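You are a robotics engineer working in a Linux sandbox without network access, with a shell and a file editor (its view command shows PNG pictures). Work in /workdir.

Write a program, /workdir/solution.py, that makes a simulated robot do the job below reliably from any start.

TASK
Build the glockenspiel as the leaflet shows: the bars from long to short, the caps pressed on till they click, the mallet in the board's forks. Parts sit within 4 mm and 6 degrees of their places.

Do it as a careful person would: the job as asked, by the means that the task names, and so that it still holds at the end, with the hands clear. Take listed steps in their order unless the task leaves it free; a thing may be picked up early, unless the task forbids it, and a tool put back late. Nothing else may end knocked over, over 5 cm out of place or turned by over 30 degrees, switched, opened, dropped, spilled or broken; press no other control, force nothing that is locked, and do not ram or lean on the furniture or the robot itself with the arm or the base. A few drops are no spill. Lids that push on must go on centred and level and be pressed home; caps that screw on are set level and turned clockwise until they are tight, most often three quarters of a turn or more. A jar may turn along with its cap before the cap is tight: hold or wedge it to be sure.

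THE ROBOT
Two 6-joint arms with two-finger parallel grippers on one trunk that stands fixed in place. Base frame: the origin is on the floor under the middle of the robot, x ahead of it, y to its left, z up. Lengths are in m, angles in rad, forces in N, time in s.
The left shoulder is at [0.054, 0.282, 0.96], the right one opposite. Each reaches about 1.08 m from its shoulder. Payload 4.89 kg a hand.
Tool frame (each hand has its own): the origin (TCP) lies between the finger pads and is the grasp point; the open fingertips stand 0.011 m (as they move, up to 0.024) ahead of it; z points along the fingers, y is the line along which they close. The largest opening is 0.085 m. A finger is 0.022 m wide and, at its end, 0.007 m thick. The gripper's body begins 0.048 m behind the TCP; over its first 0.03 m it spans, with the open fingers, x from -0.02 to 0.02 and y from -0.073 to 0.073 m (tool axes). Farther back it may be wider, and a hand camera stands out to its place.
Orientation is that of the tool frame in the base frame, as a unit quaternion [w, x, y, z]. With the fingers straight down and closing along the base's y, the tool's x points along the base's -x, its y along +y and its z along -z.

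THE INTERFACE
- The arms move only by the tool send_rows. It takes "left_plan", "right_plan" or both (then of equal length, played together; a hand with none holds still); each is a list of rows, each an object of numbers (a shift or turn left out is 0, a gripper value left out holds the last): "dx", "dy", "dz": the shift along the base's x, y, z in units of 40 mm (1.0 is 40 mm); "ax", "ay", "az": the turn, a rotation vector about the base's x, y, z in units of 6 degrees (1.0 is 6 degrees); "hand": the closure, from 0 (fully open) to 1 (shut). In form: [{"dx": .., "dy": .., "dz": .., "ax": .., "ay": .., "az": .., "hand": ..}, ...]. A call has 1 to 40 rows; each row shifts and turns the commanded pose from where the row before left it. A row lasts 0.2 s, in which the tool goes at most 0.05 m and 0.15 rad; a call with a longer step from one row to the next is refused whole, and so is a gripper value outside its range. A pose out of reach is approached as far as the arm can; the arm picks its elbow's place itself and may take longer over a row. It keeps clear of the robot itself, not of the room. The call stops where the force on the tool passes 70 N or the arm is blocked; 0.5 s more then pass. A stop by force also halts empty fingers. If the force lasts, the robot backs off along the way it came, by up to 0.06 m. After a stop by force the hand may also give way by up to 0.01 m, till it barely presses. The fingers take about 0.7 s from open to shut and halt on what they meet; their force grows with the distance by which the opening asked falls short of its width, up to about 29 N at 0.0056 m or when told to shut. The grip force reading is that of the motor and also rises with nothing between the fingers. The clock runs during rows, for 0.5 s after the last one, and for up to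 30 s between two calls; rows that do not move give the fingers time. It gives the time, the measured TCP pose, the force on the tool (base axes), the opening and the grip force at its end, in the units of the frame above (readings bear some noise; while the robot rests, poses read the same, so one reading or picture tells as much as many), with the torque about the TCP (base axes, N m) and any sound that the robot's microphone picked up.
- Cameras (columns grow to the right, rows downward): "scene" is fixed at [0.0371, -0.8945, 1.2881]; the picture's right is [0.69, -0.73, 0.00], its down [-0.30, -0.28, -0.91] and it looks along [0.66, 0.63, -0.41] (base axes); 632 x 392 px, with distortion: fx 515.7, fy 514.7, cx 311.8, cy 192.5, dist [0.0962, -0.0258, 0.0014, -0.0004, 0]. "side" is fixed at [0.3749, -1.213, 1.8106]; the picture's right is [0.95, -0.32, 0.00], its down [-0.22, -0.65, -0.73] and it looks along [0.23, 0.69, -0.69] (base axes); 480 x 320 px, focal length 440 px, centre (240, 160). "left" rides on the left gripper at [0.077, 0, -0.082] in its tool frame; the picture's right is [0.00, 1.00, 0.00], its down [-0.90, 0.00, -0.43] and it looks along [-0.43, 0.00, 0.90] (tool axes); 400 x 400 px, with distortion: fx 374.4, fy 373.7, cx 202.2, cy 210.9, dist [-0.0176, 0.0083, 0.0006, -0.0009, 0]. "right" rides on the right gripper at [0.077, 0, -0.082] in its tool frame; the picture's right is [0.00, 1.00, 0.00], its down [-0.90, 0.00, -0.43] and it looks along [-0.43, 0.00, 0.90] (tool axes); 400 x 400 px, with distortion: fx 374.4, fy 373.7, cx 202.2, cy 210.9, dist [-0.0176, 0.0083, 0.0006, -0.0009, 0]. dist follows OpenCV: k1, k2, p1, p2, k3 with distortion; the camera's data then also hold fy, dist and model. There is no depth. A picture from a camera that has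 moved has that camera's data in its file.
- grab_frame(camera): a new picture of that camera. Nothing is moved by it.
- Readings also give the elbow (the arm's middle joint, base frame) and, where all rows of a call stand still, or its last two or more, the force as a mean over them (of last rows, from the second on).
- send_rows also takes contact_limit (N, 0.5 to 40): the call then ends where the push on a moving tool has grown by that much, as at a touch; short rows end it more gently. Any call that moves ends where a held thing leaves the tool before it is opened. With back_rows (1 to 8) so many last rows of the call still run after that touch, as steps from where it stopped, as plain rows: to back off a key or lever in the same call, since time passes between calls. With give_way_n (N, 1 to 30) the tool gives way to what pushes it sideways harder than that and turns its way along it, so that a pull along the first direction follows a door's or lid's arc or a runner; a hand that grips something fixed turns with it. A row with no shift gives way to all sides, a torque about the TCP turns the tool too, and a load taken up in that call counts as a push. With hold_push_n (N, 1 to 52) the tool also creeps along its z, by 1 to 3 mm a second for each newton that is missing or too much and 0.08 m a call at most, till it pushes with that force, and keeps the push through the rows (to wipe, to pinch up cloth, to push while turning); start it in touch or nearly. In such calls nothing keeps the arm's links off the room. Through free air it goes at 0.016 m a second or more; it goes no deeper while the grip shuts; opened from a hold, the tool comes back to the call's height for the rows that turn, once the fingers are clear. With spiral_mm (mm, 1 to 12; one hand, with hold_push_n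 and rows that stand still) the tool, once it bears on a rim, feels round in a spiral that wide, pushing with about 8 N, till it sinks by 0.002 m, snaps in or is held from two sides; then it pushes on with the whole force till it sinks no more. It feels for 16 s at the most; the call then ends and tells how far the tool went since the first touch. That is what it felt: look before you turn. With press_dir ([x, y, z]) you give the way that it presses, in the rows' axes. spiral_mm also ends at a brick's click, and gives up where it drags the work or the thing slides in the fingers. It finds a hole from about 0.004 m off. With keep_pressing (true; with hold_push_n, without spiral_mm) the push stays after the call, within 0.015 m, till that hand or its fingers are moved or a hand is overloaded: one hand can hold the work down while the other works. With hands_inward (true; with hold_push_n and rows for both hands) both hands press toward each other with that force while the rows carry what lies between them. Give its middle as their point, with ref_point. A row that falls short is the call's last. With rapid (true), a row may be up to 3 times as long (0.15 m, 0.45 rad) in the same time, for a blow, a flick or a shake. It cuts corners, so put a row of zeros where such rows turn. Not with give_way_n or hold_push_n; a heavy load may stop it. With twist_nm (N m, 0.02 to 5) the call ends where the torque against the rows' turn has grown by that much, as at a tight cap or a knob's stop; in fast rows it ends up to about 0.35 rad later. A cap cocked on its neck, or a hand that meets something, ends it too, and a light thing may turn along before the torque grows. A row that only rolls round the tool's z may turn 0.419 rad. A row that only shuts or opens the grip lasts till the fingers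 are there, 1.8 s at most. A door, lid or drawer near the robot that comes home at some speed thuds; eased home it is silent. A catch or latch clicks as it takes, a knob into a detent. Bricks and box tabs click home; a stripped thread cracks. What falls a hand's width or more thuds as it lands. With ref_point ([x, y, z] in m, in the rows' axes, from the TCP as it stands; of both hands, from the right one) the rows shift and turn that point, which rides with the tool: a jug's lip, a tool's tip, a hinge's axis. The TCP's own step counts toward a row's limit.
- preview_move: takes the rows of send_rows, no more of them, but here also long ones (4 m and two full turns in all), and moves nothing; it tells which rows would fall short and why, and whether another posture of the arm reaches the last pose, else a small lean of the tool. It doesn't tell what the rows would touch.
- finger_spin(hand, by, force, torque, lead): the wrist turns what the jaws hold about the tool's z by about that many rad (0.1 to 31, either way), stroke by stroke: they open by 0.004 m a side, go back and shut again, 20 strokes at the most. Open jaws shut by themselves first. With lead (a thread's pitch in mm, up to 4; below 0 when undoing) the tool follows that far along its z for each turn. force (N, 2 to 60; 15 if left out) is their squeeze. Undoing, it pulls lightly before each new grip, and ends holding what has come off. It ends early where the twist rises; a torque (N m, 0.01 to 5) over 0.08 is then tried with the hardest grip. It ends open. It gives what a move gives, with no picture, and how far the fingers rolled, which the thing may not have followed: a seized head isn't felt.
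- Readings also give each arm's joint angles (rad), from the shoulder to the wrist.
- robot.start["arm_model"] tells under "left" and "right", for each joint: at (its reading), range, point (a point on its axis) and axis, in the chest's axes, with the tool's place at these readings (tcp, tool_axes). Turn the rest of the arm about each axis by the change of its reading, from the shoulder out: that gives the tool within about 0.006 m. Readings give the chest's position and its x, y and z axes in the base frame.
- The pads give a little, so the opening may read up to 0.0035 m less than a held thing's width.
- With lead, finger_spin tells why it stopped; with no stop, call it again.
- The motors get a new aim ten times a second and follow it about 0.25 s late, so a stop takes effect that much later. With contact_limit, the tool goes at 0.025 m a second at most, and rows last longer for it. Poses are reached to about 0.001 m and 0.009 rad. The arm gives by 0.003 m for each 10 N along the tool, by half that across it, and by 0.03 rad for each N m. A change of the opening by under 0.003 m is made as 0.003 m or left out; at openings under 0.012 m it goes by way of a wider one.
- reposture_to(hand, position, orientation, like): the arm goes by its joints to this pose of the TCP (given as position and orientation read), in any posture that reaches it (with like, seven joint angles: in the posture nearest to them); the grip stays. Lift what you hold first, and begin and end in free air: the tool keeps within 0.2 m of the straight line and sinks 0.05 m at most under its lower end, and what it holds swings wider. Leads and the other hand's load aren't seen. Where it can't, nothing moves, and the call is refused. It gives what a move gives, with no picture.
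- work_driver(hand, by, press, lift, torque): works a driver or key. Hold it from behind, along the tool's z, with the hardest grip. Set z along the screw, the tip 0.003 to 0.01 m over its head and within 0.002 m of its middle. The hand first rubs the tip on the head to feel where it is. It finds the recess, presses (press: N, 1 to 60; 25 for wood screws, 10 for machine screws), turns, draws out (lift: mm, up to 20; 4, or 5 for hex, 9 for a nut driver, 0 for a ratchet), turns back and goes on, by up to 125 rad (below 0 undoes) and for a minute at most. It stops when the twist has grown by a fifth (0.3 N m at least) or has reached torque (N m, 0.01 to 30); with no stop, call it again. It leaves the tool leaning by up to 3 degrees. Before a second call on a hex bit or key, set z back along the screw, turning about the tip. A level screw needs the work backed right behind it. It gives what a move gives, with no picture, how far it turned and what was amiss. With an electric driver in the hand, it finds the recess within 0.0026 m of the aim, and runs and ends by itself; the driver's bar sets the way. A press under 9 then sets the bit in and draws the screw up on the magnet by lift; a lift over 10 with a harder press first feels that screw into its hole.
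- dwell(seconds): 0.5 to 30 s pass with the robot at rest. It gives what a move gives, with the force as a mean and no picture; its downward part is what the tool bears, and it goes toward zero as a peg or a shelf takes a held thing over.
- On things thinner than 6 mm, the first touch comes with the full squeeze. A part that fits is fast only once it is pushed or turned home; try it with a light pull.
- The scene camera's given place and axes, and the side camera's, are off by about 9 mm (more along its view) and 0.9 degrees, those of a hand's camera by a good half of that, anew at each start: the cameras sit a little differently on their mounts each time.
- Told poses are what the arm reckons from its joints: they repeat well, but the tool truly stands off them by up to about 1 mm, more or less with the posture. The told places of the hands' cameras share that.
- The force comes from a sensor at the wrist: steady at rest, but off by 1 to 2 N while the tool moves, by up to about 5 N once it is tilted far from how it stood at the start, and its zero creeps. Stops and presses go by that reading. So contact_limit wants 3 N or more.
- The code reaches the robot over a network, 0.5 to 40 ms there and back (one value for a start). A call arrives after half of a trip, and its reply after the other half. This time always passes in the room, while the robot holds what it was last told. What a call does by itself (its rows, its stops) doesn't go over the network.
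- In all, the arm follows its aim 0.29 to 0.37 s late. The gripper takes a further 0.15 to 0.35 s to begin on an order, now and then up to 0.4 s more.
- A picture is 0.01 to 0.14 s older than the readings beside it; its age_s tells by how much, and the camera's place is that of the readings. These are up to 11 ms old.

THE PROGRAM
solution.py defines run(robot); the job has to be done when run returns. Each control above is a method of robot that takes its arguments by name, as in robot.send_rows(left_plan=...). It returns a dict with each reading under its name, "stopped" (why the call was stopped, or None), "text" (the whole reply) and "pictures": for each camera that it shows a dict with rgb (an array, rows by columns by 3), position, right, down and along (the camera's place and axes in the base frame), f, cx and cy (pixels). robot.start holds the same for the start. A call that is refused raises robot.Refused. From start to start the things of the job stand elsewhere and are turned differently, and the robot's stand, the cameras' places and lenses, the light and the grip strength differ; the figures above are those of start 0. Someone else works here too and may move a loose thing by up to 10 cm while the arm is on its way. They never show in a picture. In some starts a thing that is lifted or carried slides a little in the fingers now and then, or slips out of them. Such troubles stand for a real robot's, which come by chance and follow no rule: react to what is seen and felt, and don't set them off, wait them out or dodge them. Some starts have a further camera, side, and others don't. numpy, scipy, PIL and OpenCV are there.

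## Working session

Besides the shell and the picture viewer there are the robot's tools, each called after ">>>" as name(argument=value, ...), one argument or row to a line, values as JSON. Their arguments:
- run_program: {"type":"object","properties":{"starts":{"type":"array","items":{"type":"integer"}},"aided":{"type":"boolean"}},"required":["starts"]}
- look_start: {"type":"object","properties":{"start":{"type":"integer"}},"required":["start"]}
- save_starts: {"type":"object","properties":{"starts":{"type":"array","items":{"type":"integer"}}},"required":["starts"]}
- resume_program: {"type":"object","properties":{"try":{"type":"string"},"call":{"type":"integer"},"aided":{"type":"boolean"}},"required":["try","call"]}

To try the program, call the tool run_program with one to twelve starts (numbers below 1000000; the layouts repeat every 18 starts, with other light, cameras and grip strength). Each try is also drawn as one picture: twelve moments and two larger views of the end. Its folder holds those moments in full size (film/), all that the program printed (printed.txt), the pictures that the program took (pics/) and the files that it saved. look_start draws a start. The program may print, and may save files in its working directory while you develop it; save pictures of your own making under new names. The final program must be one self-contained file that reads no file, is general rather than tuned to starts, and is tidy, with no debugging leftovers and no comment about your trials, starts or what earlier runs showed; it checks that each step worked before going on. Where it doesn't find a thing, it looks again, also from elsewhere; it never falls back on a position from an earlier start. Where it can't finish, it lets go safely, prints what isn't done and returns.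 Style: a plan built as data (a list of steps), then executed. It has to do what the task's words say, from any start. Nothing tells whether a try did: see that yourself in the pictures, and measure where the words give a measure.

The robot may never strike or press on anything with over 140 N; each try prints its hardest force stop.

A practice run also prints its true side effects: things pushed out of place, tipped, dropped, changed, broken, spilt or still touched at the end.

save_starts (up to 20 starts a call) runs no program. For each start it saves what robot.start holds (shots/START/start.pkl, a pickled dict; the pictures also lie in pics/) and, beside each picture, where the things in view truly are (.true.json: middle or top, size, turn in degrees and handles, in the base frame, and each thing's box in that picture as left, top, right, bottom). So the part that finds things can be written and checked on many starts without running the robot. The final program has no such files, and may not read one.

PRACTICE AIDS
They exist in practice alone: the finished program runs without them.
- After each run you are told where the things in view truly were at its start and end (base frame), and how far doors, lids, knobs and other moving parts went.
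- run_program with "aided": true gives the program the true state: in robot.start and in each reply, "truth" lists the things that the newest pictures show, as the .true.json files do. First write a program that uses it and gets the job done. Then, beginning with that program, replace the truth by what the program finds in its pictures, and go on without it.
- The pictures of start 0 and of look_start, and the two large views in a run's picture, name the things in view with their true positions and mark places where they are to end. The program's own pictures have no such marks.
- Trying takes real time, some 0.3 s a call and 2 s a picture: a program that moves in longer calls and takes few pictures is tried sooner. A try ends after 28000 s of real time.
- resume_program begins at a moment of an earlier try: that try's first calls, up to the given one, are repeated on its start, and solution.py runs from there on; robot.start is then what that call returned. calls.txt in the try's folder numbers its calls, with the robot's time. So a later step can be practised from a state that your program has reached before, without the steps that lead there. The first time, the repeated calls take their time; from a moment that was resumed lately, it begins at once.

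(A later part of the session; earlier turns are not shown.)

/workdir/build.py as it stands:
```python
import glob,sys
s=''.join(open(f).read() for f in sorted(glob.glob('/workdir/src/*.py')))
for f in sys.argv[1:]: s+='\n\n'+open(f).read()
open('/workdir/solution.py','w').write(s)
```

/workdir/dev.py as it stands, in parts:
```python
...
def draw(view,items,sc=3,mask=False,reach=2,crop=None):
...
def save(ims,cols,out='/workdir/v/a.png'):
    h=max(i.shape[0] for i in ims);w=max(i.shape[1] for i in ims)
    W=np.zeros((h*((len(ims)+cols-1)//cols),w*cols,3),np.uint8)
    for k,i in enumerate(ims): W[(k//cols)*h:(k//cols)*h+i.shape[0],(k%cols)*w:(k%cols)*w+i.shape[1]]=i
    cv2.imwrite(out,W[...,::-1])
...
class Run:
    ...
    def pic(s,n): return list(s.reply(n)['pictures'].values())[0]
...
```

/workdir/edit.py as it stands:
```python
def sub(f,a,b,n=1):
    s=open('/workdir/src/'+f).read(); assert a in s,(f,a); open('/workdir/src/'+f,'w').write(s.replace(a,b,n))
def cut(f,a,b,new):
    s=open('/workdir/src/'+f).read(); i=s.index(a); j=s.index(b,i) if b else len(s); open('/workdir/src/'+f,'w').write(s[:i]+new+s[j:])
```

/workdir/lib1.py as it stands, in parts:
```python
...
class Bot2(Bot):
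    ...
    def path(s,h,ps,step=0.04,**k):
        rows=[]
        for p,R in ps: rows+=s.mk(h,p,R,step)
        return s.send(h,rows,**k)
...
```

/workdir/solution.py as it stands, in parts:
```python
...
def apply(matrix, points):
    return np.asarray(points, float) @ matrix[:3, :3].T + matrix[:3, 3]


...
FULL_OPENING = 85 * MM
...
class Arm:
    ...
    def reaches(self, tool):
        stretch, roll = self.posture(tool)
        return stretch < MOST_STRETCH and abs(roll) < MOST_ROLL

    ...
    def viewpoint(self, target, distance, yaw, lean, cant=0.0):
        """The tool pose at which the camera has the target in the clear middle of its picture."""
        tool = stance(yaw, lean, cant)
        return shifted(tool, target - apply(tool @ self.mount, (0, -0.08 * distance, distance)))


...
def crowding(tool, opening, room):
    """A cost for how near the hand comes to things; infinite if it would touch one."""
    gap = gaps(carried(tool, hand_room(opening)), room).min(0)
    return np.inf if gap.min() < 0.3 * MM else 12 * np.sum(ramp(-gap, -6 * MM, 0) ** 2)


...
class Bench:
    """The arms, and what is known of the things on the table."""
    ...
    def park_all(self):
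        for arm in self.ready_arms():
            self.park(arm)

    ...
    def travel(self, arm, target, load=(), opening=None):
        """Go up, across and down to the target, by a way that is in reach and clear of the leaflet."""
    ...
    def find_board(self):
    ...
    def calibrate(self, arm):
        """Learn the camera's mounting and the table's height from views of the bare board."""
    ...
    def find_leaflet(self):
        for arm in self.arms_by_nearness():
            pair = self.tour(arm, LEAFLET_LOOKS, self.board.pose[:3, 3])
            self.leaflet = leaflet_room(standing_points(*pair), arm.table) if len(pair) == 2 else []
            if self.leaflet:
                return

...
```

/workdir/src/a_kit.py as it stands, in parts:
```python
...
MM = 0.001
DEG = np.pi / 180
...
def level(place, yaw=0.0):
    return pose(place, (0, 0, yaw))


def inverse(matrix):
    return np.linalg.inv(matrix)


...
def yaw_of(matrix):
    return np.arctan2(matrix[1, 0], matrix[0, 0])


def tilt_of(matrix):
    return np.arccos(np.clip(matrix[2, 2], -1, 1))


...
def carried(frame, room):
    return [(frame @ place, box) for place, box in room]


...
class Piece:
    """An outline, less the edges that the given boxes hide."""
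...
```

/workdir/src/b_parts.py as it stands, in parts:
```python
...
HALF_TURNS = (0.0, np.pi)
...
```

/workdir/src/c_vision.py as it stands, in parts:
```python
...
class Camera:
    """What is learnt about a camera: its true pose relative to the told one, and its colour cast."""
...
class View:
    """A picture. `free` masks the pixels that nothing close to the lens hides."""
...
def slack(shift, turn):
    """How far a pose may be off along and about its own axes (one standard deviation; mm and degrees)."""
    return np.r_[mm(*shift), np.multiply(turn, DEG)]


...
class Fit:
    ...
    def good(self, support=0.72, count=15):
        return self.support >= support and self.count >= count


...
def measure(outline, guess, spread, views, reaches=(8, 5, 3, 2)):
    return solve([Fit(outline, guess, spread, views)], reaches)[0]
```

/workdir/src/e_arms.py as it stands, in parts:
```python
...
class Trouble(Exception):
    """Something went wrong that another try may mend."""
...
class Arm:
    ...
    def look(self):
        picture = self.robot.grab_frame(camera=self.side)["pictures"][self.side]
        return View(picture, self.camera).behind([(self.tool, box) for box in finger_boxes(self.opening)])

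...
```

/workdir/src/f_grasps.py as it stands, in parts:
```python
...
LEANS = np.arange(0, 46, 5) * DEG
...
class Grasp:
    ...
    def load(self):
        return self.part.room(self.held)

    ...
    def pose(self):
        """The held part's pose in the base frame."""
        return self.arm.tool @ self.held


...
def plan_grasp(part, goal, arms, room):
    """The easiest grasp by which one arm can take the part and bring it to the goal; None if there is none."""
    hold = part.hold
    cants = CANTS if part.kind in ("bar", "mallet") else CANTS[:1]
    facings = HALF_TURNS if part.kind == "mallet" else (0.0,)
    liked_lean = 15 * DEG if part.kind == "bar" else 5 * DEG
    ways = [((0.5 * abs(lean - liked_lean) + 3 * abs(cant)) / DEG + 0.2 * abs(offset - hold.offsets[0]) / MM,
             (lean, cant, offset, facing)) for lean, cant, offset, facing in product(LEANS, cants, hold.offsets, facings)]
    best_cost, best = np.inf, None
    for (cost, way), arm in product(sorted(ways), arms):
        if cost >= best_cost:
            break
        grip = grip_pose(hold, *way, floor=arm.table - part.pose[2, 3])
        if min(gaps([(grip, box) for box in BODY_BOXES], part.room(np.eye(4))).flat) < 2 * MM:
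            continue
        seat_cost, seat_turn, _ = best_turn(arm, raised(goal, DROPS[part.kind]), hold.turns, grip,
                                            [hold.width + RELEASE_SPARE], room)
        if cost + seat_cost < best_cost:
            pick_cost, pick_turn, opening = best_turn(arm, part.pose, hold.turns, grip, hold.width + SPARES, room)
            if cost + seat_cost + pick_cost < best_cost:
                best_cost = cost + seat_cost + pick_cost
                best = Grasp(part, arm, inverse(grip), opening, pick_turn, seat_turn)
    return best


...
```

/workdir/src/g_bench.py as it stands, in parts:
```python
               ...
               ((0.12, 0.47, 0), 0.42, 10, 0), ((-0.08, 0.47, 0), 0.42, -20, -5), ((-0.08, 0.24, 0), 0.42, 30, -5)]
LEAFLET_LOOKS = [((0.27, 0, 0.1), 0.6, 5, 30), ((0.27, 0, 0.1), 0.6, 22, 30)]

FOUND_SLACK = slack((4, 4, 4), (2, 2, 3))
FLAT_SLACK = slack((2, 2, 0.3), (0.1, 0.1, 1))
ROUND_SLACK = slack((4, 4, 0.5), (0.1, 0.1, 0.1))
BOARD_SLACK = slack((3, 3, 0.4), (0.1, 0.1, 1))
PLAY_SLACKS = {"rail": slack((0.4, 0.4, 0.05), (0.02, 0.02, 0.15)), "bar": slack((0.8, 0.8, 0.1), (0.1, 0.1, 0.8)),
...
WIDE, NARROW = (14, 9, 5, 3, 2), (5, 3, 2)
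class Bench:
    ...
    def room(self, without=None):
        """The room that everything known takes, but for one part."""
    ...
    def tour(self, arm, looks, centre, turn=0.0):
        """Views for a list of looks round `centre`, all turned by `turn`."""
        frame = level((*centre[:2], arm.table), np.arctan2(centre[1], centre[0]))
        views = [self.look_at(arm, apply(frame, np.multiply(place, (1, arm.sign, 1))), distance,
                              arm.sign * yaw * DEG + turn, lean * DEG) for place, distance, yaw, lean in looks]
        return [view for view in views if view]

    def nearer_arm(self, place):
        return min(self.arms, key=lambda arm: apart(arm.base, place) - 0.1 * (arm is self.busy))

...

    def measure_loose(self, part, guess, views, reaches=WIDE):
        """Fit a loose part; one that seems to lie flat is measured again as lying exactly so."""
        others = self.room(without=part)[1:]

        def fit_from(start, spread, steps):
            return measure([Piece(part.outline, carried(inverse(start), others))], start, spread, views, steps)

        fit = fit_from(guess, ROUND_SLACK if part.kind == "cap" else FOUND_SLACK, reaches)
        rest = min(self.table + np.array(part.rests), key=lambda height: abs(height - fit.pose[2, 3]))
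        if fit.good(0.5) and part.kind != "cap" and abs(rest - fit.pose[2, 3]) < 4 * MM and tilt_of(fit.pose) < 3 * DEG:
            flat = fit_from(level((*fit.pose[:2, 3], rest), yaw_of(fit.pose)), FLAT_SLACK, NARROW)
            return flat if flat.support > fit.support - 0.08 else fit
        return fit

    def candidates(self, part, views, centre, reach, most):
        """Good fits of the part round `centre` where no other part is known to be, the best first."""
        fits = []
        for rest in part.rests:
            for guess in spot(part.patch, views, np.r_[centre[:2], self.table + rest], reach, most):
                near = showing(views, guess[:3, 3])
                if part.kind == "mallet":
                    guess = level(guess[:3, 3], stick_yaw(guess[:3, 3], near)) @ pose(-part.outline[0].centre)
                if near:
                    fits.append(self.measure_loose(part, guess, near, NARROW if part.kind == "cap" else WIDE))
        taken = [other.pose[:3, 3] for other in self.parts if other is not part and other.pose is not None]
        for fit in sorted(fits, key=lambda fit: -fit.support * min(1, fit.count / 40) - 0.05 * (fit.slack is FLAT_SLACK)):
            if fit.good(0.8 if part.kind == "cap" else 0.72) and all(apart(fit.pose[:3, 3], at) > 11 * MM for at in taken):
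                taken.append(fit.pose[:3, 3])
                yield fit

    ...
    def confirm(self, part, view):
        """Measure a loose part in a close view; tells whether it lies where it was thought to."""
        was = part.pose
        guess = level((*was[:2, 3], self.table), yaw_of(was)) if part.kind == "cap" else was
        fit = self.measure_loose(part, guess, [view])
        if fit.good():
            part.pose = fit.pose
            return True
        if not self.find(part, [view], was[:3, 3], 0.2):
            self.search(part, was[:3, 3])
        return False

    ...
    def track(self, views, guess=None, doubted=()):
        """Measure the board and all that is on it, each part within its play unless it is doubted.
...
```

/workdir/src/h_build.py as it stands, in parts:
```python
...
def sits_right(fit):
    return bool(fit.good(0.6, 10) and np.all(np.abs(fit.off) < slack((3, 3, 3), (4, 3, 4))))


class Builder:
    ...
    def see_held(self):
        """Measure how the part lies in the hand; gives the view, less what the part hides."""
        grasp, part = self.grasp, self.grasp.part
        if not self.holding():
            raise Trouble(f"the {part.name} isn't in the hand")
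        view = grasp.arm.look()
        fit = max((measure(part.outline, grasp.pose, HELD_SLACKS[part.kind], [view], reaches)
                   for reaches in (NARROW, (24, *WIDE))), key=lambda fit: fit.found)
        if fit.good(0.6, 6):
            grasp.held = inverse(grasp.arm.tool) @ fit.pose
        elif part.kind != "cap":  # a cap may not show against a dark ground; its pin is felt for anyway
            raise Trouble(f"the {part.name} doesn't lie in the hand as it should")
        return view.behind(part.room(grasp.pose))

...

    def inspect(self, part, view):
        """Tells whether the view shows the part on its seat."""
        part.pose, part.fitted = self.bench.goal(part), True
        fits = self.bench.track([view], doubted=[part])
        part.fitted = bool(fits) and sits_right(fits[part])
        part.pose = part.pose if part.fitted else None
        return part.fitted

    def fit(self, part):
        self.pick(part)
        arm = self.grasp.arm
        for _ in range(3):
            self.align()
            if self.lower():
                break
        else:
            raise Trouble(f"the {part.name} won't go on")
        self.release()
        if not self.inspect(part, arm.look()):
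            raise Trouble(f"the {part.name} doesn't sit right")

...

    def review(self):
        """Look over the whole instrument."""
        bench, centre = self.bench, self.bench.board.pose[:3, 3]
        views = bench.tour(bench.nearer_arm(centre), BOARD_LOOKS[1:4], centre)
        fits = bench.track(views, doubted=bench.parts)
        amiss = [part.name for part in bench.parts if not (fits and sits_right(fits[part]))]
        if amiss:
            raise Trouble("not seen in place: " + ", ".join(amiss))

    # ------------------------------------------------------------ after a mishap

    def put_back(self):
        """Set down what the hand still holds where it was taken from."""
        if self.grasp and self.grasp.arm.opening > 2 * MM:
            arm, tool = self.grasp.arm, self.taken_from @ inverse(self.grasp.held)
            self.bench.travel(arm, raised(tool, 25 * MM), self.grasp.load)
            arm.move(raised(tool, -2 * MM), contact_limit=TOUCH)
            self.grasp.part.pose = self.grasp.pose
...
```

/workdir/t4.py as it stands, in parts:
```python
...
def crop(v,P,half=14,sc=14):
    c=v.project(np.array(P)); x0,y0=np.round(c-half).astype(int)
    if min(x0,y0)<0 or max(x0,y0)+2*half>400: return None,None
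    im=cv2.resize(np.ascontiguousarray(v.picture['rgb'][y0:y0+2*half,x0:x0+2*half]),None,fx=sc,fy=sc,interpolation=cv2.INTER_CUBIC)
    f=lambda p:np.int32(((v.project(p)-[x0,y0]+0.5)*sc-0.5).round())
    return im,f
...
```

```bash
cd /workdir && cat > /tmp/e2.py <<'EOF'
import sys; sys.path.insert(0,'/workdir')
from edit import *
sub('g_bench.py','''FLAT_SLACK = slack((2, 2, 0.3), (0.1, 0.1, 1))
ROUND_SLACK = slack((4, 4, 0.5), (0.1, 0.1, 0.1))
''','''RESTING_SLACK = slack((4, 4, 0.3), (0.1, 0.1, 3))
''')
cut('g_bench.py','    def measure_loose(','    def candidates(','''    def measure_loose(self, part, guess, views, reaches=WIDE):
        """Fit a loose part as lying the way it is guessed to, or in any way if that fits much better."""
        others = self.room(without=part)[1:]

        def fit_from(start, spread):
            return measure([Piece(part.outline, carried(inverse(start), others))], start, spread, views, reaches)

        rest = min(self.table + np.array(part.rests), key=lambda height: abs(height - guess[2, 3]))
        if abs(rest - guess[2, 3]) < 3.5 * MM and tilt_of(guess) < 2 * DEG:
            guess = level((*guess[:2, 3], rest), yaw_of(guess))
        resting = fit_from(guess, RESTING_SLACK)
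        if part.kind == "cap" or resting.good(0.9):
            return resting
        free = fit_from(resting.pose, FOUND_SLACK)
        return free if free.support > resting.support + 0.1 else resting

''')
sub('g_bench.py','0.05 * (fit.slack is FLAT_SLACK)','0.1 * (fit.slack is RESTING_SLACK)')
sub('g_bench.py','''        guess = level((*was[:2, 3], self.table), yaw_of(was)) if part.kind == "cap" else was
        fit = self.measure_loose(part, guess, [view])
''','''        fit = self.measure_loose(part, was, [view])
''')
# mallet facing
cut('f_grasps.py','    facings = HALF_TURNS','    best_cost, best = np.inf, None\n    for (cost, way)','''    facings = {np.pi: 0, 0.0: 20} if part.kind == "mallet" else {0.0: 0}  # the mallet shows best by its ball
    liked_lean = 15 * DEG if part.kind == "bar" else 5 * DEG
    ways = [((0.5 * abs(lean - liked_lean) + 3 * abs(cant)) / DEG + 0.2 * abs(offset - hold.offsets[0]) / MM + facings[facing],
             (lean, cant, offset, facing)) for lean, cant, offset, facing in product(LEANS, cants, hold.offsets, facings)]
''')
sub('h_build.py','''        elif part.kind != "cap":  # a cap may not show against a dark ground; its pin is felt for anyway''','''        elif part.kind in ("rail", "bar"):  # a cap or a stick may not show against a ground of its own colour''')
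cut('h_build.py','    def inspect(','    def fit(','''    def inspect(self, part, arm):
        """Tells whether the part is seen on its seat: from where the hand is, or else from round about."""
        bench, goal = self.bench, self.bench.goal(part)
        for afar in (False, True):
            part.pose, part.fitted = goal, True
            fits = bench.track(bench.tour(arm, SEAT_LOOKS, goal[:3, 3]) if afar else [arm.look()], doubted=[part])
            if fits and sits_right(fits[part]):
                return True
        part.pose, part.fitted = None, False
        return False

''')
sub('h_build.py','self.inspect(part, arm.look())','self.inspect(part, arm)')
sub('g_bench.py','LEAFLET_LOOKS =','''SEAT_LOOKS = [((0, 0, 0.03), 0.28, -40, 10), ((0, 0, 0.03), 0.28, 0, 30), ((0, 0, 0.03), 0.28, 50, 10)]
LEAFLET_LOOKS =''')
cut('h_build.py','    def review(','    # ------------------------------------------------------------ after a mishap','''    def review(self):
        """Look over the whole instrument; the rails, now covered, are judged by the bars on them."""
        bench, centre = self.bench, self.bench.board.pose[:3, 3]
        shown = [part for part in bench.parts if part.kind != "rail"]
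        fits = bench.track(bench.tour(bench.nearer_arm(centre), SEAT_LOOKS, centre), doubted=shown)
        amiss = [part.name for part in shown if not (fits and sits_right(fits[part]))]
        if amiss:
            raise Trouble("not seen in place: " + ", ".join(amiss))

''')
EOF
python3 /tmp/e2.py; cat replay.py; grep -E "seated" runs/016_start4/log.txt | tail -19 | cut -c1-120
```

```text
import sys,os; sys.path.insert(0,'/workdir')
import dev
R=dev.Run(sys.argv[1]); os.makedirs('/tmp/rp',exist_ok=True); os.chdir('/tmp/rp')
exec(open('/workdir/d_log.py').read(),dev.__dict__)
dev.run(dev.Fake(R))
  seated red rail [548, 550, 552] (-0.23 -0.20 0.27|-0.28 0.11 -0.12) sup 0.66 n109
  seated green rail [548, 550, 552] (-0.84 0.39 0.09|0.34 0.12 -0.07) sup 0.44 n135
  seated red bar [548, 550, 552] (0.71 1.66 -0.19|-0.71 -0.15 -0.36) sup 0.76 n292
  seated orange bar [548, 550, 552] (0.70 0.27 0.09|0.52 -0.13 -0.20) sup 0.70 n253
  seated yellow bar [548, 550, 552] (0.85 -0.30 0.24|0.21 0.10 -0.08) sup 0.92 n257
  seated green bar [548, 550, 552] (0.98 1.63 0.04|-0.06 0.15 -0.36) sup 0.78 n203
  seated teal bar [548, 550, 552] (1.02 0.98 0.20|0.07 0.17 -0.39) sup 0.91 n226
  seated blue bar [548, 550, 552] (0.97 1.08 0.18|-0.16 0.19 -0.57) sup 0.99 n240
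  seated purple bar [548, 550, 552] (0.78 0.31 0.07|-0.51 0.02 -0.27) sup 1.00 n244
  seated pink bar [548, 550, 552] (0.82 0.44 0.16|-1.53 0.34 -0.20) sup 1.00 n273
  seated cap 1 [548, 550, 552] (-0.29 -0.18 0.40|-0.31 -0.20 0.00) sup 0.91 n82
  seated cap 2 [548, 550, 552] (-0.32 -0.13 0.62|-0.46 0.04 -0.01) sup 0.97 n87
  seated cap 3 [548, 550, 552] (-0.26 -0.12 0.70|-0.46 -0.08 -0.00) sup 0.94 n85
  seated cap 4 [548, 550, 552] (-0.33 -0.02 1.02|-0.23 -0.04 -0.01) sup 0.93 n84
  seated cap 5 [548, 550, 552] (-0.15 -0.11 0.62|-0.12 0.04 -0.02) sup 0.93 n84
  seated cap 6 [548, 550, 552] (-0.25 -0.13 0.70|-0.05 -0.02 -0.01) sup 0.93 n84
  seated cap 7 [548, 550, 552] (-0.28 -0.16 0.86|-0.18 0.06 -0.02) sup 0.98 n88
  seated cap 8 [548, 550, 552] (-0.25 -0.14 0.94|-0.22 0.22 -0.01) sup 0.99 n89
  seated mallet [548, 550, 552] (-2.43 0.97 1.64|-0.02 0.07 -0.06) sup 0.91 n509
```

```bash
cd /workdir && ls runs/016_start4 runs/016_start4/film; ls start0 start0/pics; ls runs/*.png 2>/dev/null | tail -3; python3 -c "
import json;d=json.load(open('shots/4/pics/000_scene.true.json'));print(d.keys());print([t for t in d['things'] if 'mallet' in t['name'] or 'board' in t['name']]); print({k:v for k,v in d.items() if k!='things'})"
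```

```text
runs/016_start4:
calls.txt
film
film.png
fits.pkl
log.txt
pics
printed.txt
rec.pkl
solution.py
states.pkl

runs/016_start4/film:
00_0s.png
01_24s.png
02_61s.png
03_117s.png
04_147s.png
05_207s.png
06_259s.png
07_360s.png
08_446s.png
09_554s.png
10_764s.png
11_809s.png
start0:
pics

start0/pics:
000_left.json
000_left.png
000_right.json
000_right.png
000_scene.json
000_scene.png
000_side.json
000_side.png
dict_keys(['time_s', 'things'])
[{'name': 'glockenspiel board', 'centre': [0.856, -0.088, 0.735], 'size': [0.31, 0.225, 0.031], 'yaw': 90.0, 'tilt': 0, 'foot_top_z': [0.72, 0.751], 'box': [258, 198, 420, 256]}, {'name': 'mallet', 'centre': [0.679, -0.019, 0.741], 'size': [0.204, 0.022, 0.022], 'yaw': -74.0, 'tilt': 9, 'foot_top_z': [0.729, 0.754], 'box': [218, 214, 288, 237]}]
{'time_s': 0.0}
```

```bash
cd /workdir && python3 -c "
from PIL import Image
im=Image.open('runs/016_start4/film.png'); print(im.size); w,h=im.size; im.crop((0,int(h*0.5),w,h)).save('v/a.png')"
```

```text
(1280, 1000)
```

View /workdir/v/a.png

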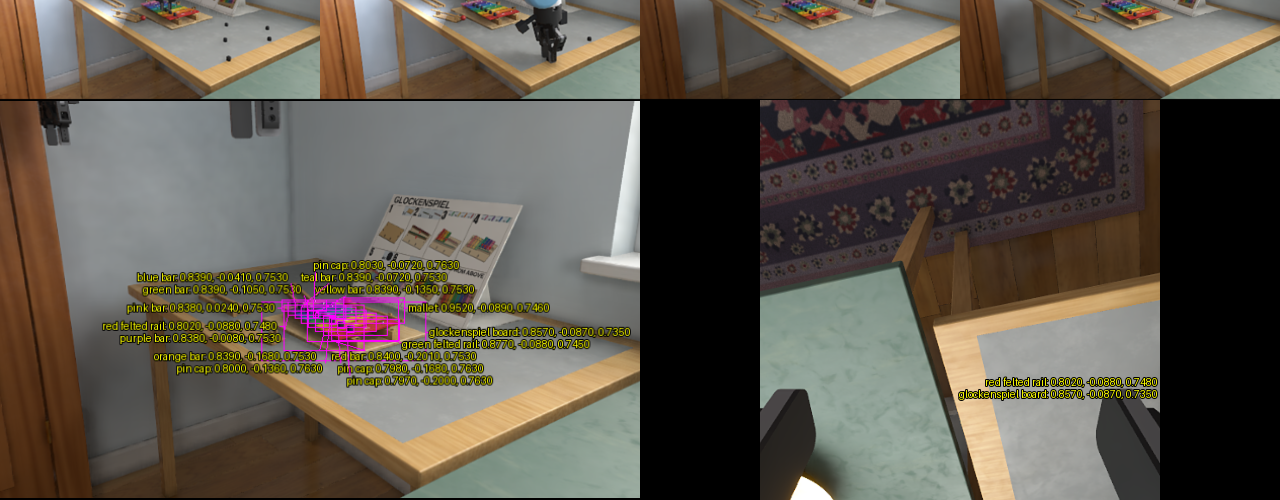

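```bash
cd /workdir && python3 -c "
from PIL import Image
import numpy as np
a=Image.open('start0/pics/000_left.png').convert('RGB'); b=Image.open('start0/pics/000_side.png').convert('RGB'); print(a.size,b.size)
W=Image.new('RGB',(800+960,800)); W.paste(a.resize((800,800),Image.LANCZOS),(0,0)); W.paste(b.resize((960,640),Image.LANCZOS),(800,0)); W.save('v/a.png')"; ls look* 2>/dev/null | head; ls
```

```text
(400, 400) (480, 320)
alltruth.py
build.py
cam0_left.pkl
cam0_right.pkl
colstat.py
d_log.py
d_resume.py
d_settle.py
d_survey.py
dev.py
dig.py
edit.py
lib0.py
lib1.py
mkresume.py
model_shots.pkl
mont.py
ov.py
p_right.pkl
pfit.py
pics
reach.py
replay.py
runs
shots
solution.py
src
start0
t1.py
t10.py
t11.py
t2.py
t20.py
t21.py
t22.py
t23.py
t24.py
t3.py
t4.py
t5.py
t6.py
t7.py
t8.py
t9.py
v
```

View /workdir/v/a.png

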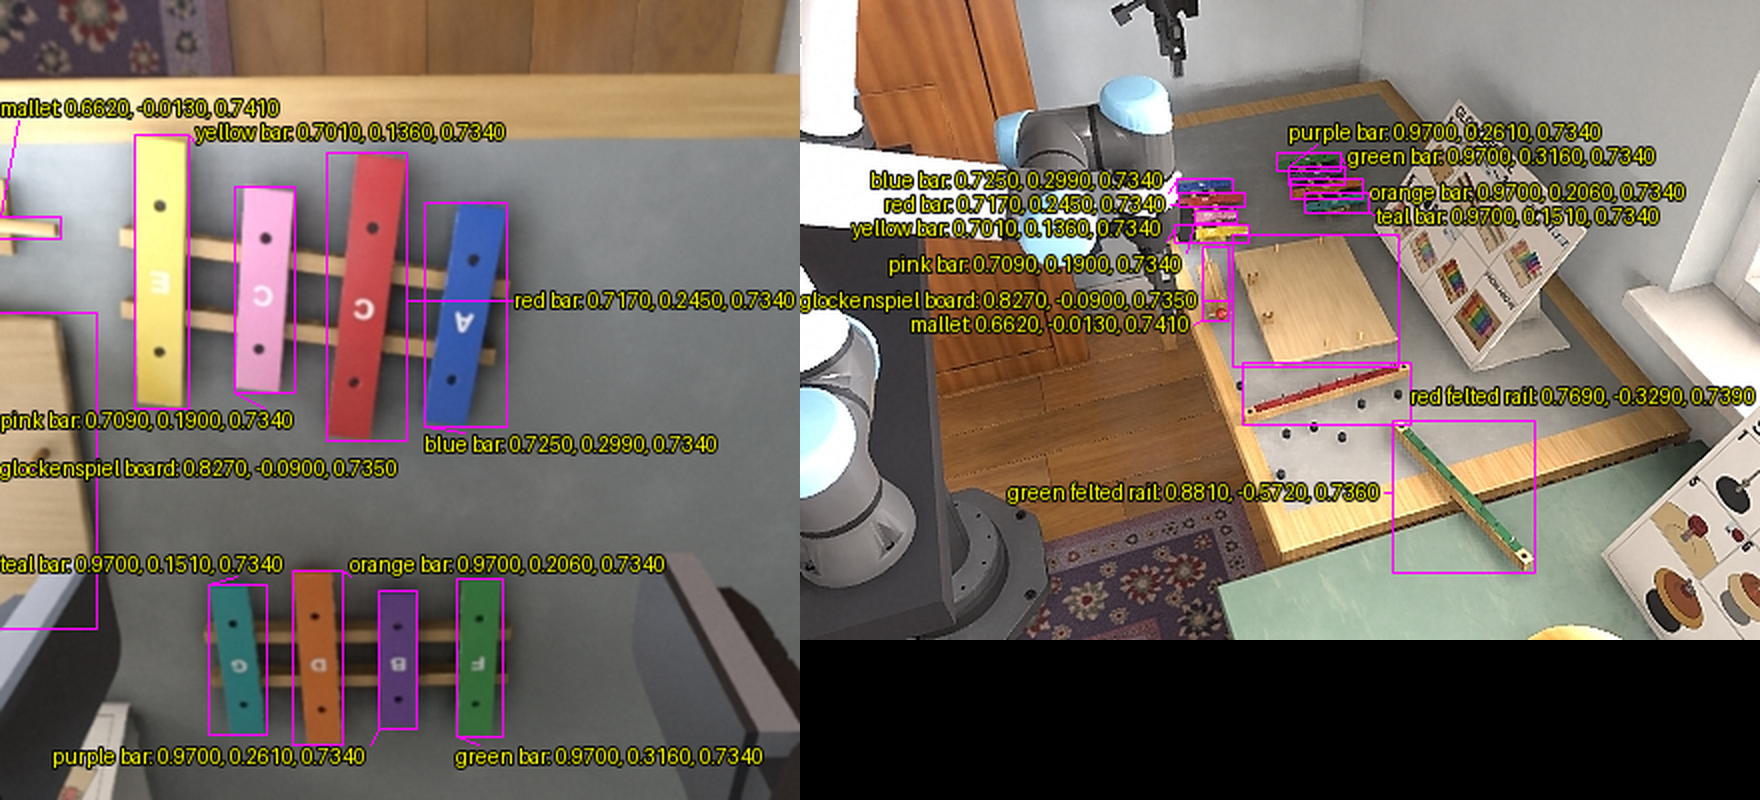

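```bash
cd /workdir && grep -n -A12 "STEP find the leaflet" runs/016_start4/log.txt | cut -c1-100; ls pics v | head -60
```

```text
30:STEP find the leaflet after #28
31-   #29 travel r n9  t51 [ 771.4 -184.2 1165.4] F [-2.1, 0.9, 1.5] w85.1   
32-   #31 travel r n5  t52 [ 766.9  -76.5 1165. ] F [-2.1, 0.8, 1.0] w85.1   
33-STEP find the parts after #32
34-   #33 travel r n9  t55 [ 728.  -102.9  999.1] F [0.7, 0.2, -0.3] w85.1   
35-   #35 travel r n5  t57 [ 814.5 -146.2 1030.9] F [-0.7, 0.0, 0.0] w85.1   
36-   #37 travel r n7  t59 [ 856.8 -343.6 1030.4] F [0.4, -0.1, -0.4] w85.1   
37-   #39 travel r n7  t61 [ 859.3 -542.2 1031.3] F [-0.9, -0.4, -0.9] w85.1   
38-   #41 travel r n7  t64 [ 683.4 -554.5 1036.3] F [0.0, 0.3, 0.2] w85.1   
39-   #43 travel r n9  t66 [ 708.7 -301.2 1035.7] F [-0.5, -0.4, 0.5] w85.1   
40-   #45 travel r n11  t69 [ 431.8 -501.3 1130. ] F [-0.1, -0.5, 0.1] w85.1   
41-   #46 travel l n17  t73 [709.4 -41.  998.4] F [0.3, 0.5, -0.2] w85.1   
42-   #48 travel l n5  t75 [ 802.3  -10.  1022.7] F [-0.2, -0.2, -0.4] w85.1   
pics:

v:
a.png
b.png
sc0.png
sc1.png
sc2.png
```

```bash
cd /workdir && python3 -c "
from dev import *
R=Run('016_start4')
ims=[draw(View(R.pic(30),Camera()),[],4,crop=(90,90,310,290)),draw(View(R.pic(550),Camera()),[],2),draw(View(R.pic(37),Camera()),[],2),draw(View(R.pic(51),Camera()),[],2)]
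save(ims,2)"
```

```text
Traceback (most recent call last):
  File "<string>", line 4, in <module>
    ims=[draw(View(R.pic(30),Camera()),[],4,crop=(90,90,310,290)),draw(View(R.pic(550),Camera()),[],2),draw(View(R.pic(37),Camera()),[],2),draw(View(R.pic(51),Camera()),[],2)]
                                                                                                                 ~~~~~^^^^
  File "/workdir/dev.py", line 39, in pic
    def pic(s,n): return list(s.reply(n)['pictures'].values())[0]
                         ~~~~~~~~~~~~~~~~~~~~~~~~~~~~~~~~~~~~~^^^
IndexError: list index out of range
```

```bash
cd /workdir && python3 -c "
from dev import *
R=Run('016_start4')
ims=[draw(View(R.pic(30),Camera()),[],4,crop=(90,90,310,290)),draw(View(R.pic(550),Camera()),[],2),draw(View(R.pic(38),Camera()),[],2),draw(View(R.pic(51),Camera()),[],2)]
save(ims,2)" && echo ok
```

```text
ok
```

View /workdir/v/a.png

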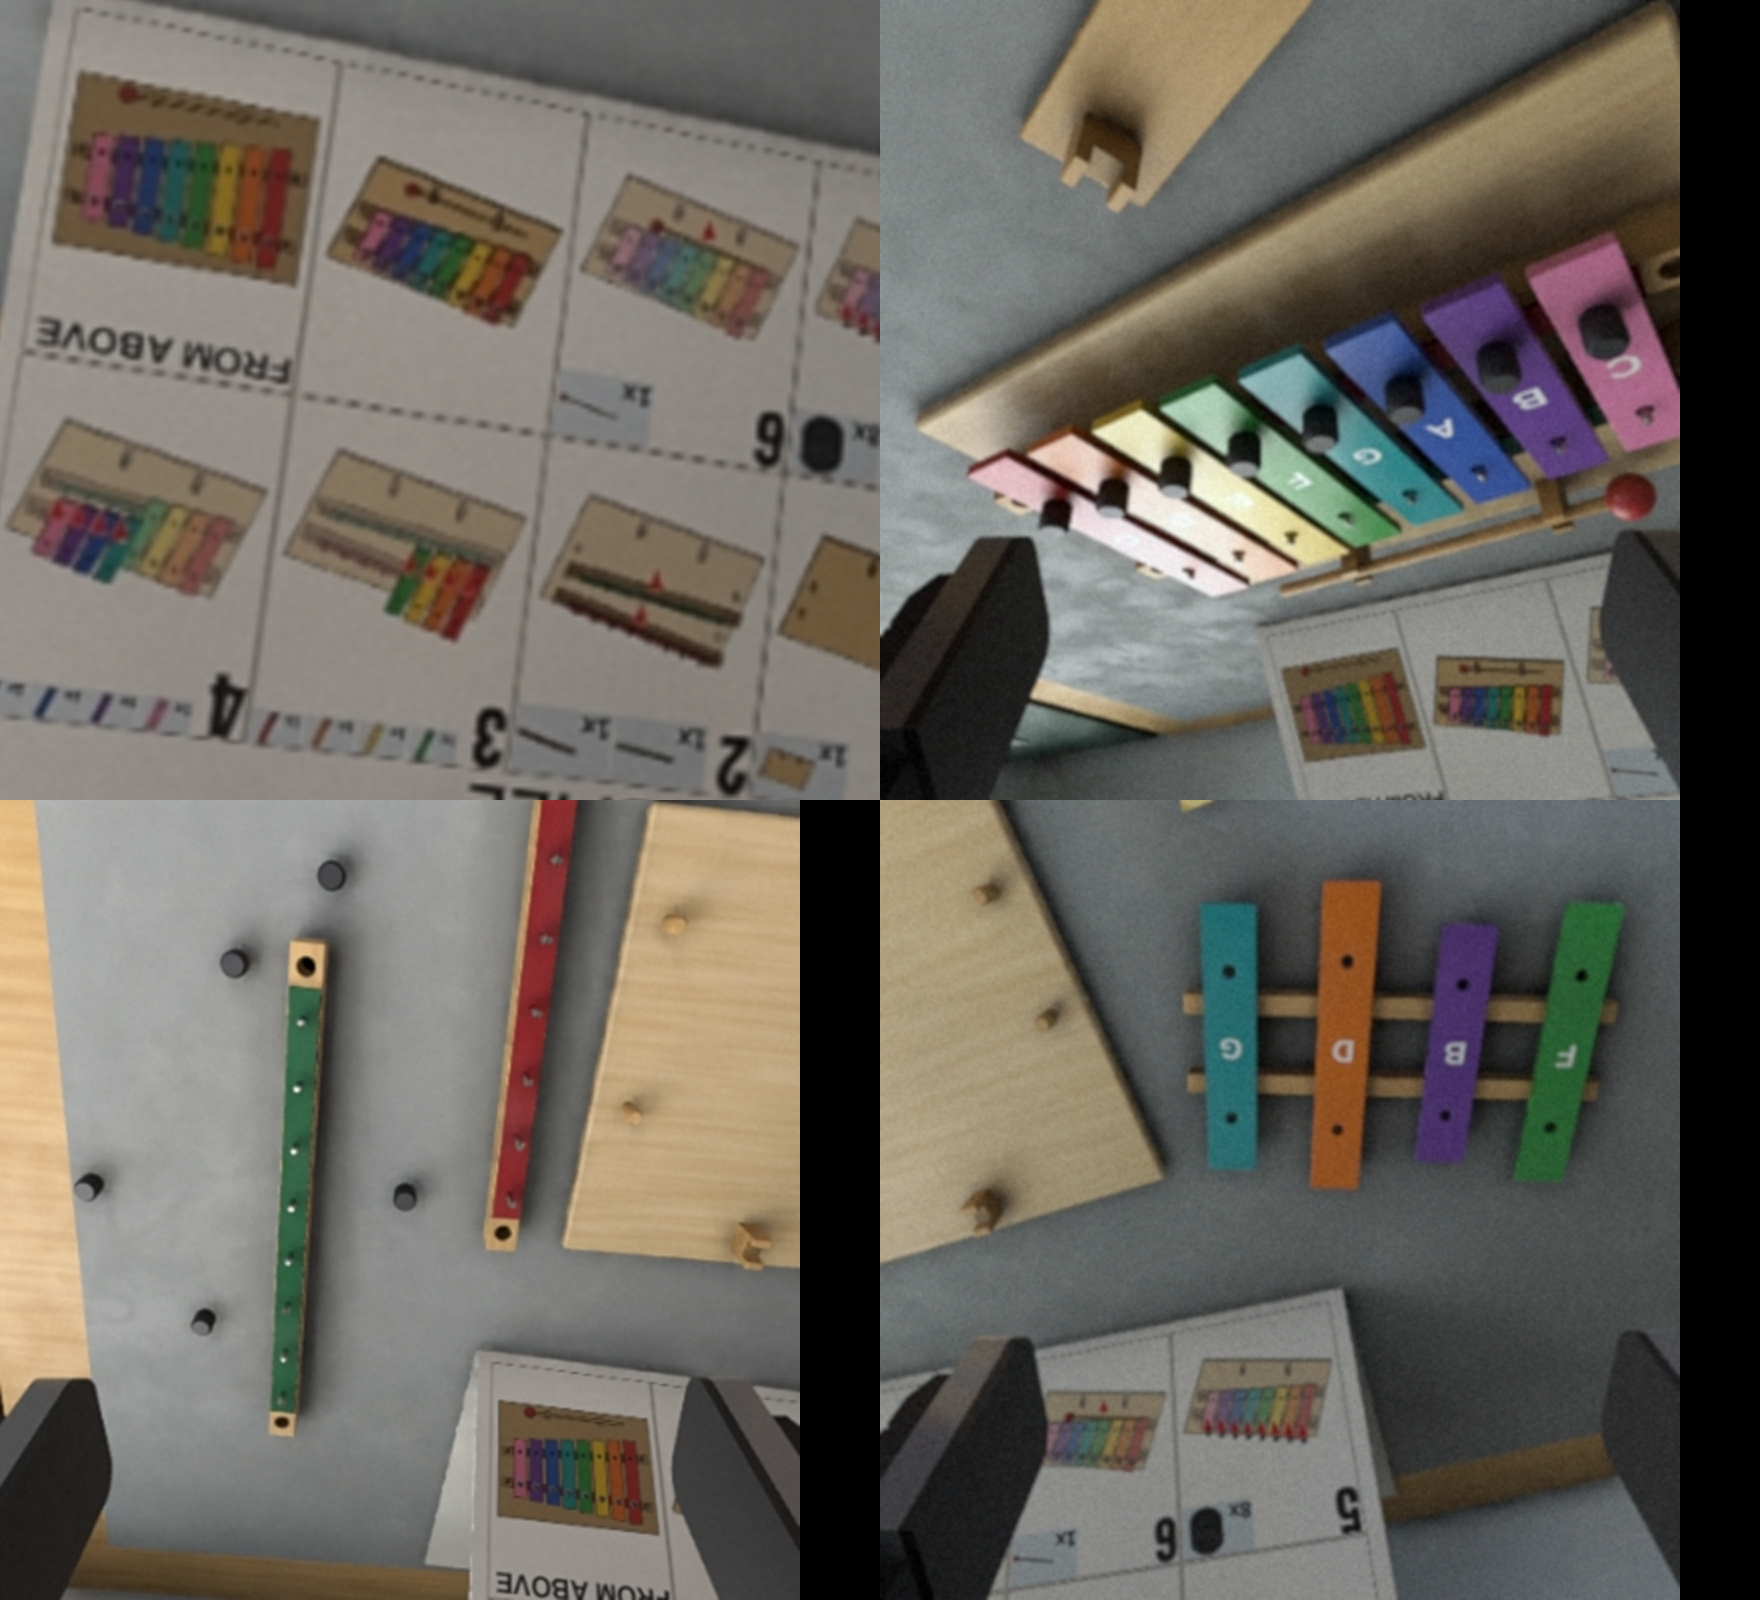

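```bash
cd /workdir && cat > d_leaf.py <<'EOF'
def run(robot):
    bench=Bench(robot); bench.find_board()
    for a in bench.arms: bench.calibrate(a)
    bench.find_leaflet()
    fr,box=bench.leaflet[0]; import pickle
    out=[]
    arm=bench.arms[1]
    w=box[0]; n=fr[:3,2]
    for fx,fy in ((0.87,0.0),(0.63,0.0),(0.37,0.0)):
        tgt=apply(fr,(w[0]+fx*(w[1]-w[0]),-0.06,0))
        yaw=np.arctan2(-n[1],-n[0])
        tool=arm.viewpoint(tgt,0.24,yaw,45*DEG)
        print(tool[:3,3],arm.reaches(tool),crowding(tool,FULL_OPENING,bench.room()))
        if crowding(tool,FULL_OPENING,bench.room())==0:
            bench.travel(arm,tool); arm.look()
    bench.park_all()
EOF
python3 build.py d_leaf.py && tail -3 solution.py
```

```text
        if crowding(tool,FULL_OPENING,bench.room())==0:
            bench.travel(arm,tool); arm.look()
    bench.park_all()
```

>>> run_program(
  starts=[4],
)

```text
start 4: the program ran to its end; ended at 66 s after 40 calls; force stops 0; side effects: none; picture: runs/017_start4/film.png
truly, at the start (base frame, m): glockenspiel board middle [0.856, -0.088, 0.735], turned 90.0 degrees; red felted rail middle [0.821, -0.284, 0.739], turned 2.0 degrees; green felted rail middle [0.965, -0.393, 0.736], turned -1.0 degrees; red bar middle [0.732, 0.267, 0.734], turned -90.0 degrees; orange bar middle [0.924, 0.18, 0.734], turned -109.0 degrees; yellow bar middle [0.731, 0.157, 0.734], turned -90.0 degrees; green bar middle [0.96, 0.284, 0.734], turned -109.0 degrees; teal bar middle [0.906, 0.128, 0.734], turned -109.0 degrees; blue bar middle [0.732, 0.322, 0.734], turned -90.0 degrees; purple bar middle [0.942, 0.232, 0.734], turned -109.0 degrees; pink bar middle [0.731, 0.212, 0.734], turned -90.0 degrees; mallet middle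 [0.679, -0.019, 0.741], turned -74.0 degrees; pin cap middle [0.668, -0.334, 0.726], turned -75.0 degrees; pin cap middle [0.789, -0.383, 0.726], turned -106.0 degrees; pin cap middle [0.832, -0.428, 0.726], turned 32.0 degrees; pin cap middle [0.694, -0.187, 0.726], turned -60.0 degrees
truly, at the end (base frame, m): glockenspiel board middle [0.856, -0.088, 0.735], turned 90.0 degrees; red felted rail middle [0.821, -0.284, 0.739], turned 2.0 degrees; green felted rail middle [0.965, -0.393, 0.736], turned -1.0 degrees; red bar middle [0.732, 0.267, 0.734], turned -90.0 degrees; orange bar middle [0.924, 0.18, 0.734], turned -109.0 degrees; yellow bar middle [0.731, 0.157, 0.734], turned -90.0 degrees; green bar middle [0.96, 0.284, 0.734], turned -109.0 degrees; teal bar middle [0.906, 0.128, 0.734], turned -109.0 degrees; blue bar middle [0.732, 0.322, 0.734], turned -90.0 degrees; purple bar middle [0.942, 0.232, 0.734], turned -109.0 degrees; pink bar middle [0.731, 0.212, 0.734], turned -90.0 degrees; mallet middle [0.679, -0.019, 0.741], turned -74.0 degrees; pin cap middle [0.668, -0.334, 0.726], turned -75.0 degrees; pin cap middle [0.789, -0.383, 0.726], turned -106.0 degrees; pin cap middle [0.832, -0.428, 0.726], turned 32.0 degrees; pin cap middle [0.694, -0.187, 0.726], turned -60.0 degrees
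[ 0.99925752 -0.2272797   0.91997899] True 0.0
[ 1.0050463  -0.12306337  0.91997899] True 0.0
[ 1.01131748 -0.01016235  0.91997899] True 0.0
```

```bash
cd /workdir && ls runs/017_start4/pics | tail -4 && python3 -c "
import cv2,glob,numpy as np
fs=sorted(glob.glob('runs/017_start4/pics/*.png'))[-3:]
ims=[cv2.resize(cv2.imread(f)[::-1,::-1],None,fx=3,fy=3,interpolation=cv2.INTER_CUBIC) for f in fs[:1]]
cv2.imwrite('v/a.png',np.hstack(ims))"
```

```text
045_right.json
045_right.png
047_right.json
047_right.png
```

View /workdir/v/a.png

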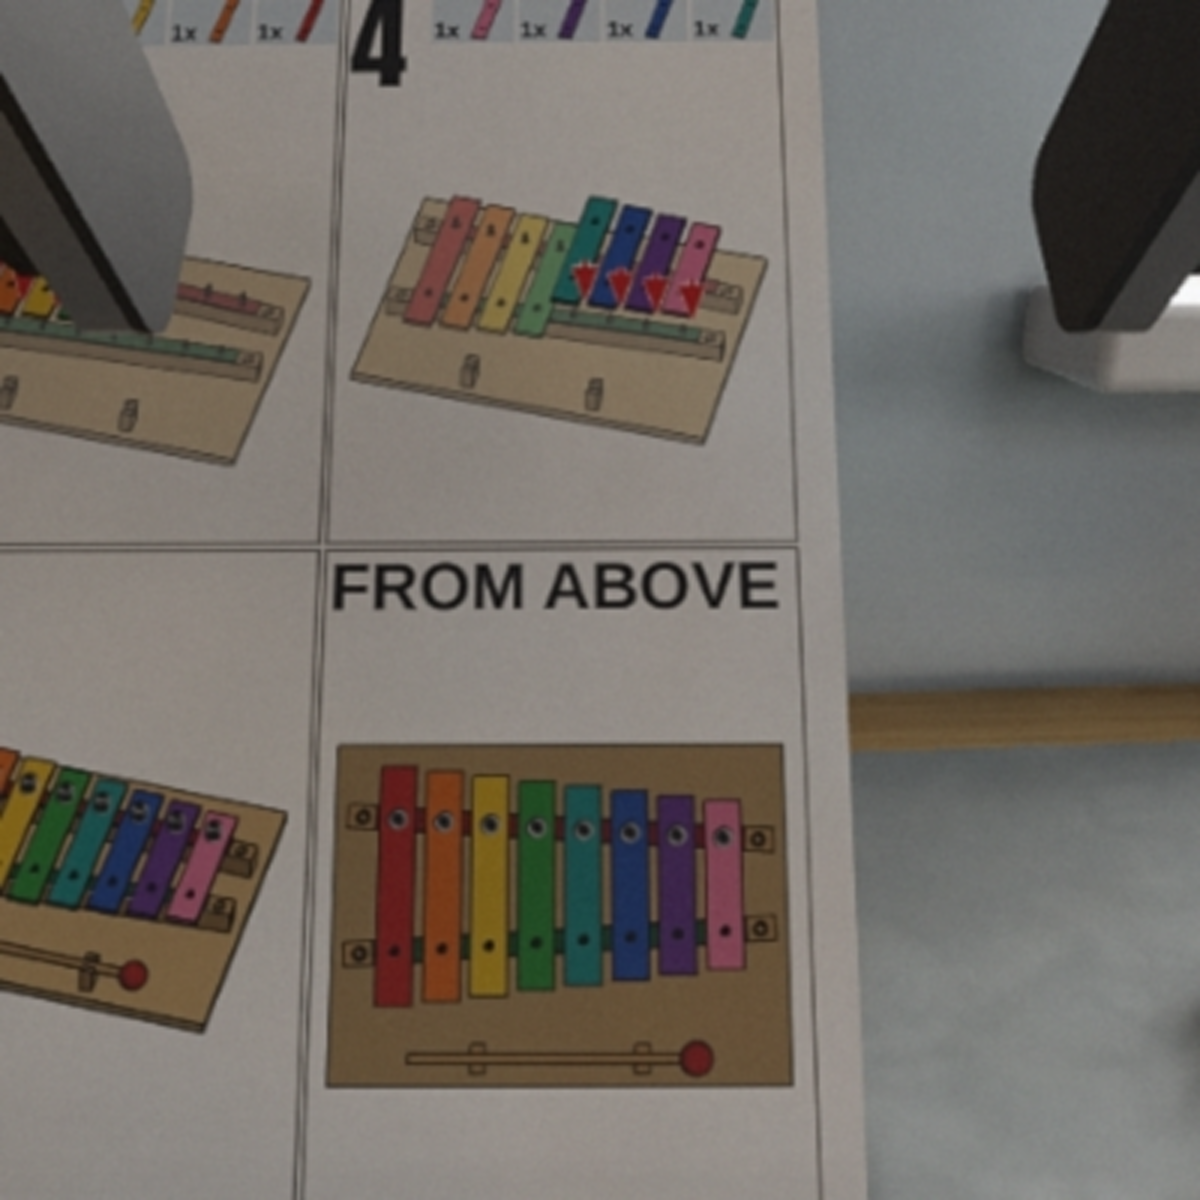

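```bash
cd /workdir && python3 replay.py 016_start3 >/dev/null 2>&1; grep -E "see_held|confirm|plan|TROUBLE|Error|Stop" /tmp/rp/log.txt | cut -c1-170 | head; python3 replay.py 016_start2 >/dev/null 2>&1; grep -E "see_held|confirm|plan|TROUBLE|Error|Stop|track|seated" /tmp/rp/log.txt | cut -c1-170 | head -14;  python3 build.py d_log.py
```

```text
plan red rail (829.5 -194.9 720.1|y177.7 t0.0) right lean 35 cant -0 x -38 open 32 turns 180 180 0.1s
  fit confirm red rail [60] (830.1 -194.6 719.9|y-2.2 t0.0) d (0.59 0.35 -0.08|0.01 -0.03 0.09) sup 0.89 n266
  fit confirm red rail [60] (831.6 -194.7 719.3|y-2.2 t0.5) d (1.50 -0.01 -0.57|0.13 -0.48 0.04) sup 0.89 n266
  fit see_held red rail [64] (824.5 -193.6 720.5|y-2.3 t0.5) d (-5.72 0.81 0.64|0.42 -0.16 -0.08) sup 0.72 n108
  fit see_held red rail [64] (830.2 -193.9 720.4|y-2.3 t0.1) d (0.06 0.69 0.48|-0.00 -0.05 -0.08) sup 0.55 n103
TROUBLE #66 the right arm didn't get through (it fell short)
TROUBLE #68 the right arm didn't get through (it fell short)
TROUBLE #70 the right arm didn't get through (it fell short)
TROUBLE #72 the right arm didn't get through (it fell short)
    if s.n>len(s.run.rec) or s.run.rec[s.n-1][0]!=name: raise StopIteration('replay diverged at %d'%s.n)
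  track 1 [49, 47, 36, 34] (829.1 -83.5 718.5|y-88.4 t0.1) d (0.26 -0.37 0.19|-0.04 0.05 -0.06) sup 1.00
plan red rail (612.4 -215.2 718.2|y90.1 t0.0) right lean 5 cant -0 x -1 open 32 turns 0 180 0.1s
  fit confirm red rail [60] (613.3 -214.6 719.0|y90.2 t0.0) d (0.60 -0.97 -0.06|0.01 -0.04 0.12) sup 0.99 n250
  fit see_held red rail [64] (612.6 -213.8 719.1|y90.6 t1.1) d (0.84 0.70 0.12|0.23 -1.05 0.39) sup 0.99 n95
  fit see_held red rail [64] (612.6 -213.8 719.1|y90.6 t1.1) d (0.85 0.70 0.14|0.24 -1.07 0.39) sup 0.99 n95
  fit see_held red rail [67] (880.3 -214.7 848.6|y88.2 t0.5) d (-0.12 0.32 0.06|0.15 0.02 0.02) sup 1.00 n98
  fit see_held red rail [67] (880.3 -214.7 848.6|y88.2 t0.5) d (-0.13 0.31 0.04|0.13 0.04 0.02) sup 1.00 n97
  track 1 [67] (828.9 -83.4 719.1|y-88.3 t0.0) d (-0.09 -0.16 0.10|-0.01 0.00 0.07) sup 1.00
  fit see_held red rail [71] (884.1 -81.8 750.9|y88.5 t0.3) d (0.14 -0.10 0.08|-0.03 -0.07 0.14) sup 0.99 n96
  fit see_held red rail [71] (884.1 -81.8 750.9|y88.5 t0.3) d (0.15 -0.10 0.06|-0.03 -0.06 0.14) sup 0.99 n96
  track 1 [67, 71] (829.4 -83.5 719.6|y-88.5 t0.1) d (0.11 0.49 0.57|0.06 0.02 -0.16) sup 1.00
  fit see_held red rail [76] (884.6 -82.0 751.4|y88.2 t0.3) d (-0.17 -0.16 0.24|0.04 0.03 0.01) sup 0.99 n96
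  fit see_held red rail [76] (884.6 -82.0 751.4|y88.2 t0.3) d (-0.16 -0.16 0.22|0.05 0.05 0.01) sup 0.99 n96
  track 1 [67, 76] (829.5 -83.5 719.6|y-88.5 t0.1) d (0.00 0.02 0.57|0.06 0.02 -0.00) sup 1.00
```

```bash
cd /workdir && grep -l plan_grasp t*.py; cat $(grep -l plan_grasp t*.py | tail -1) | head -60
```

```text
(no output)
```

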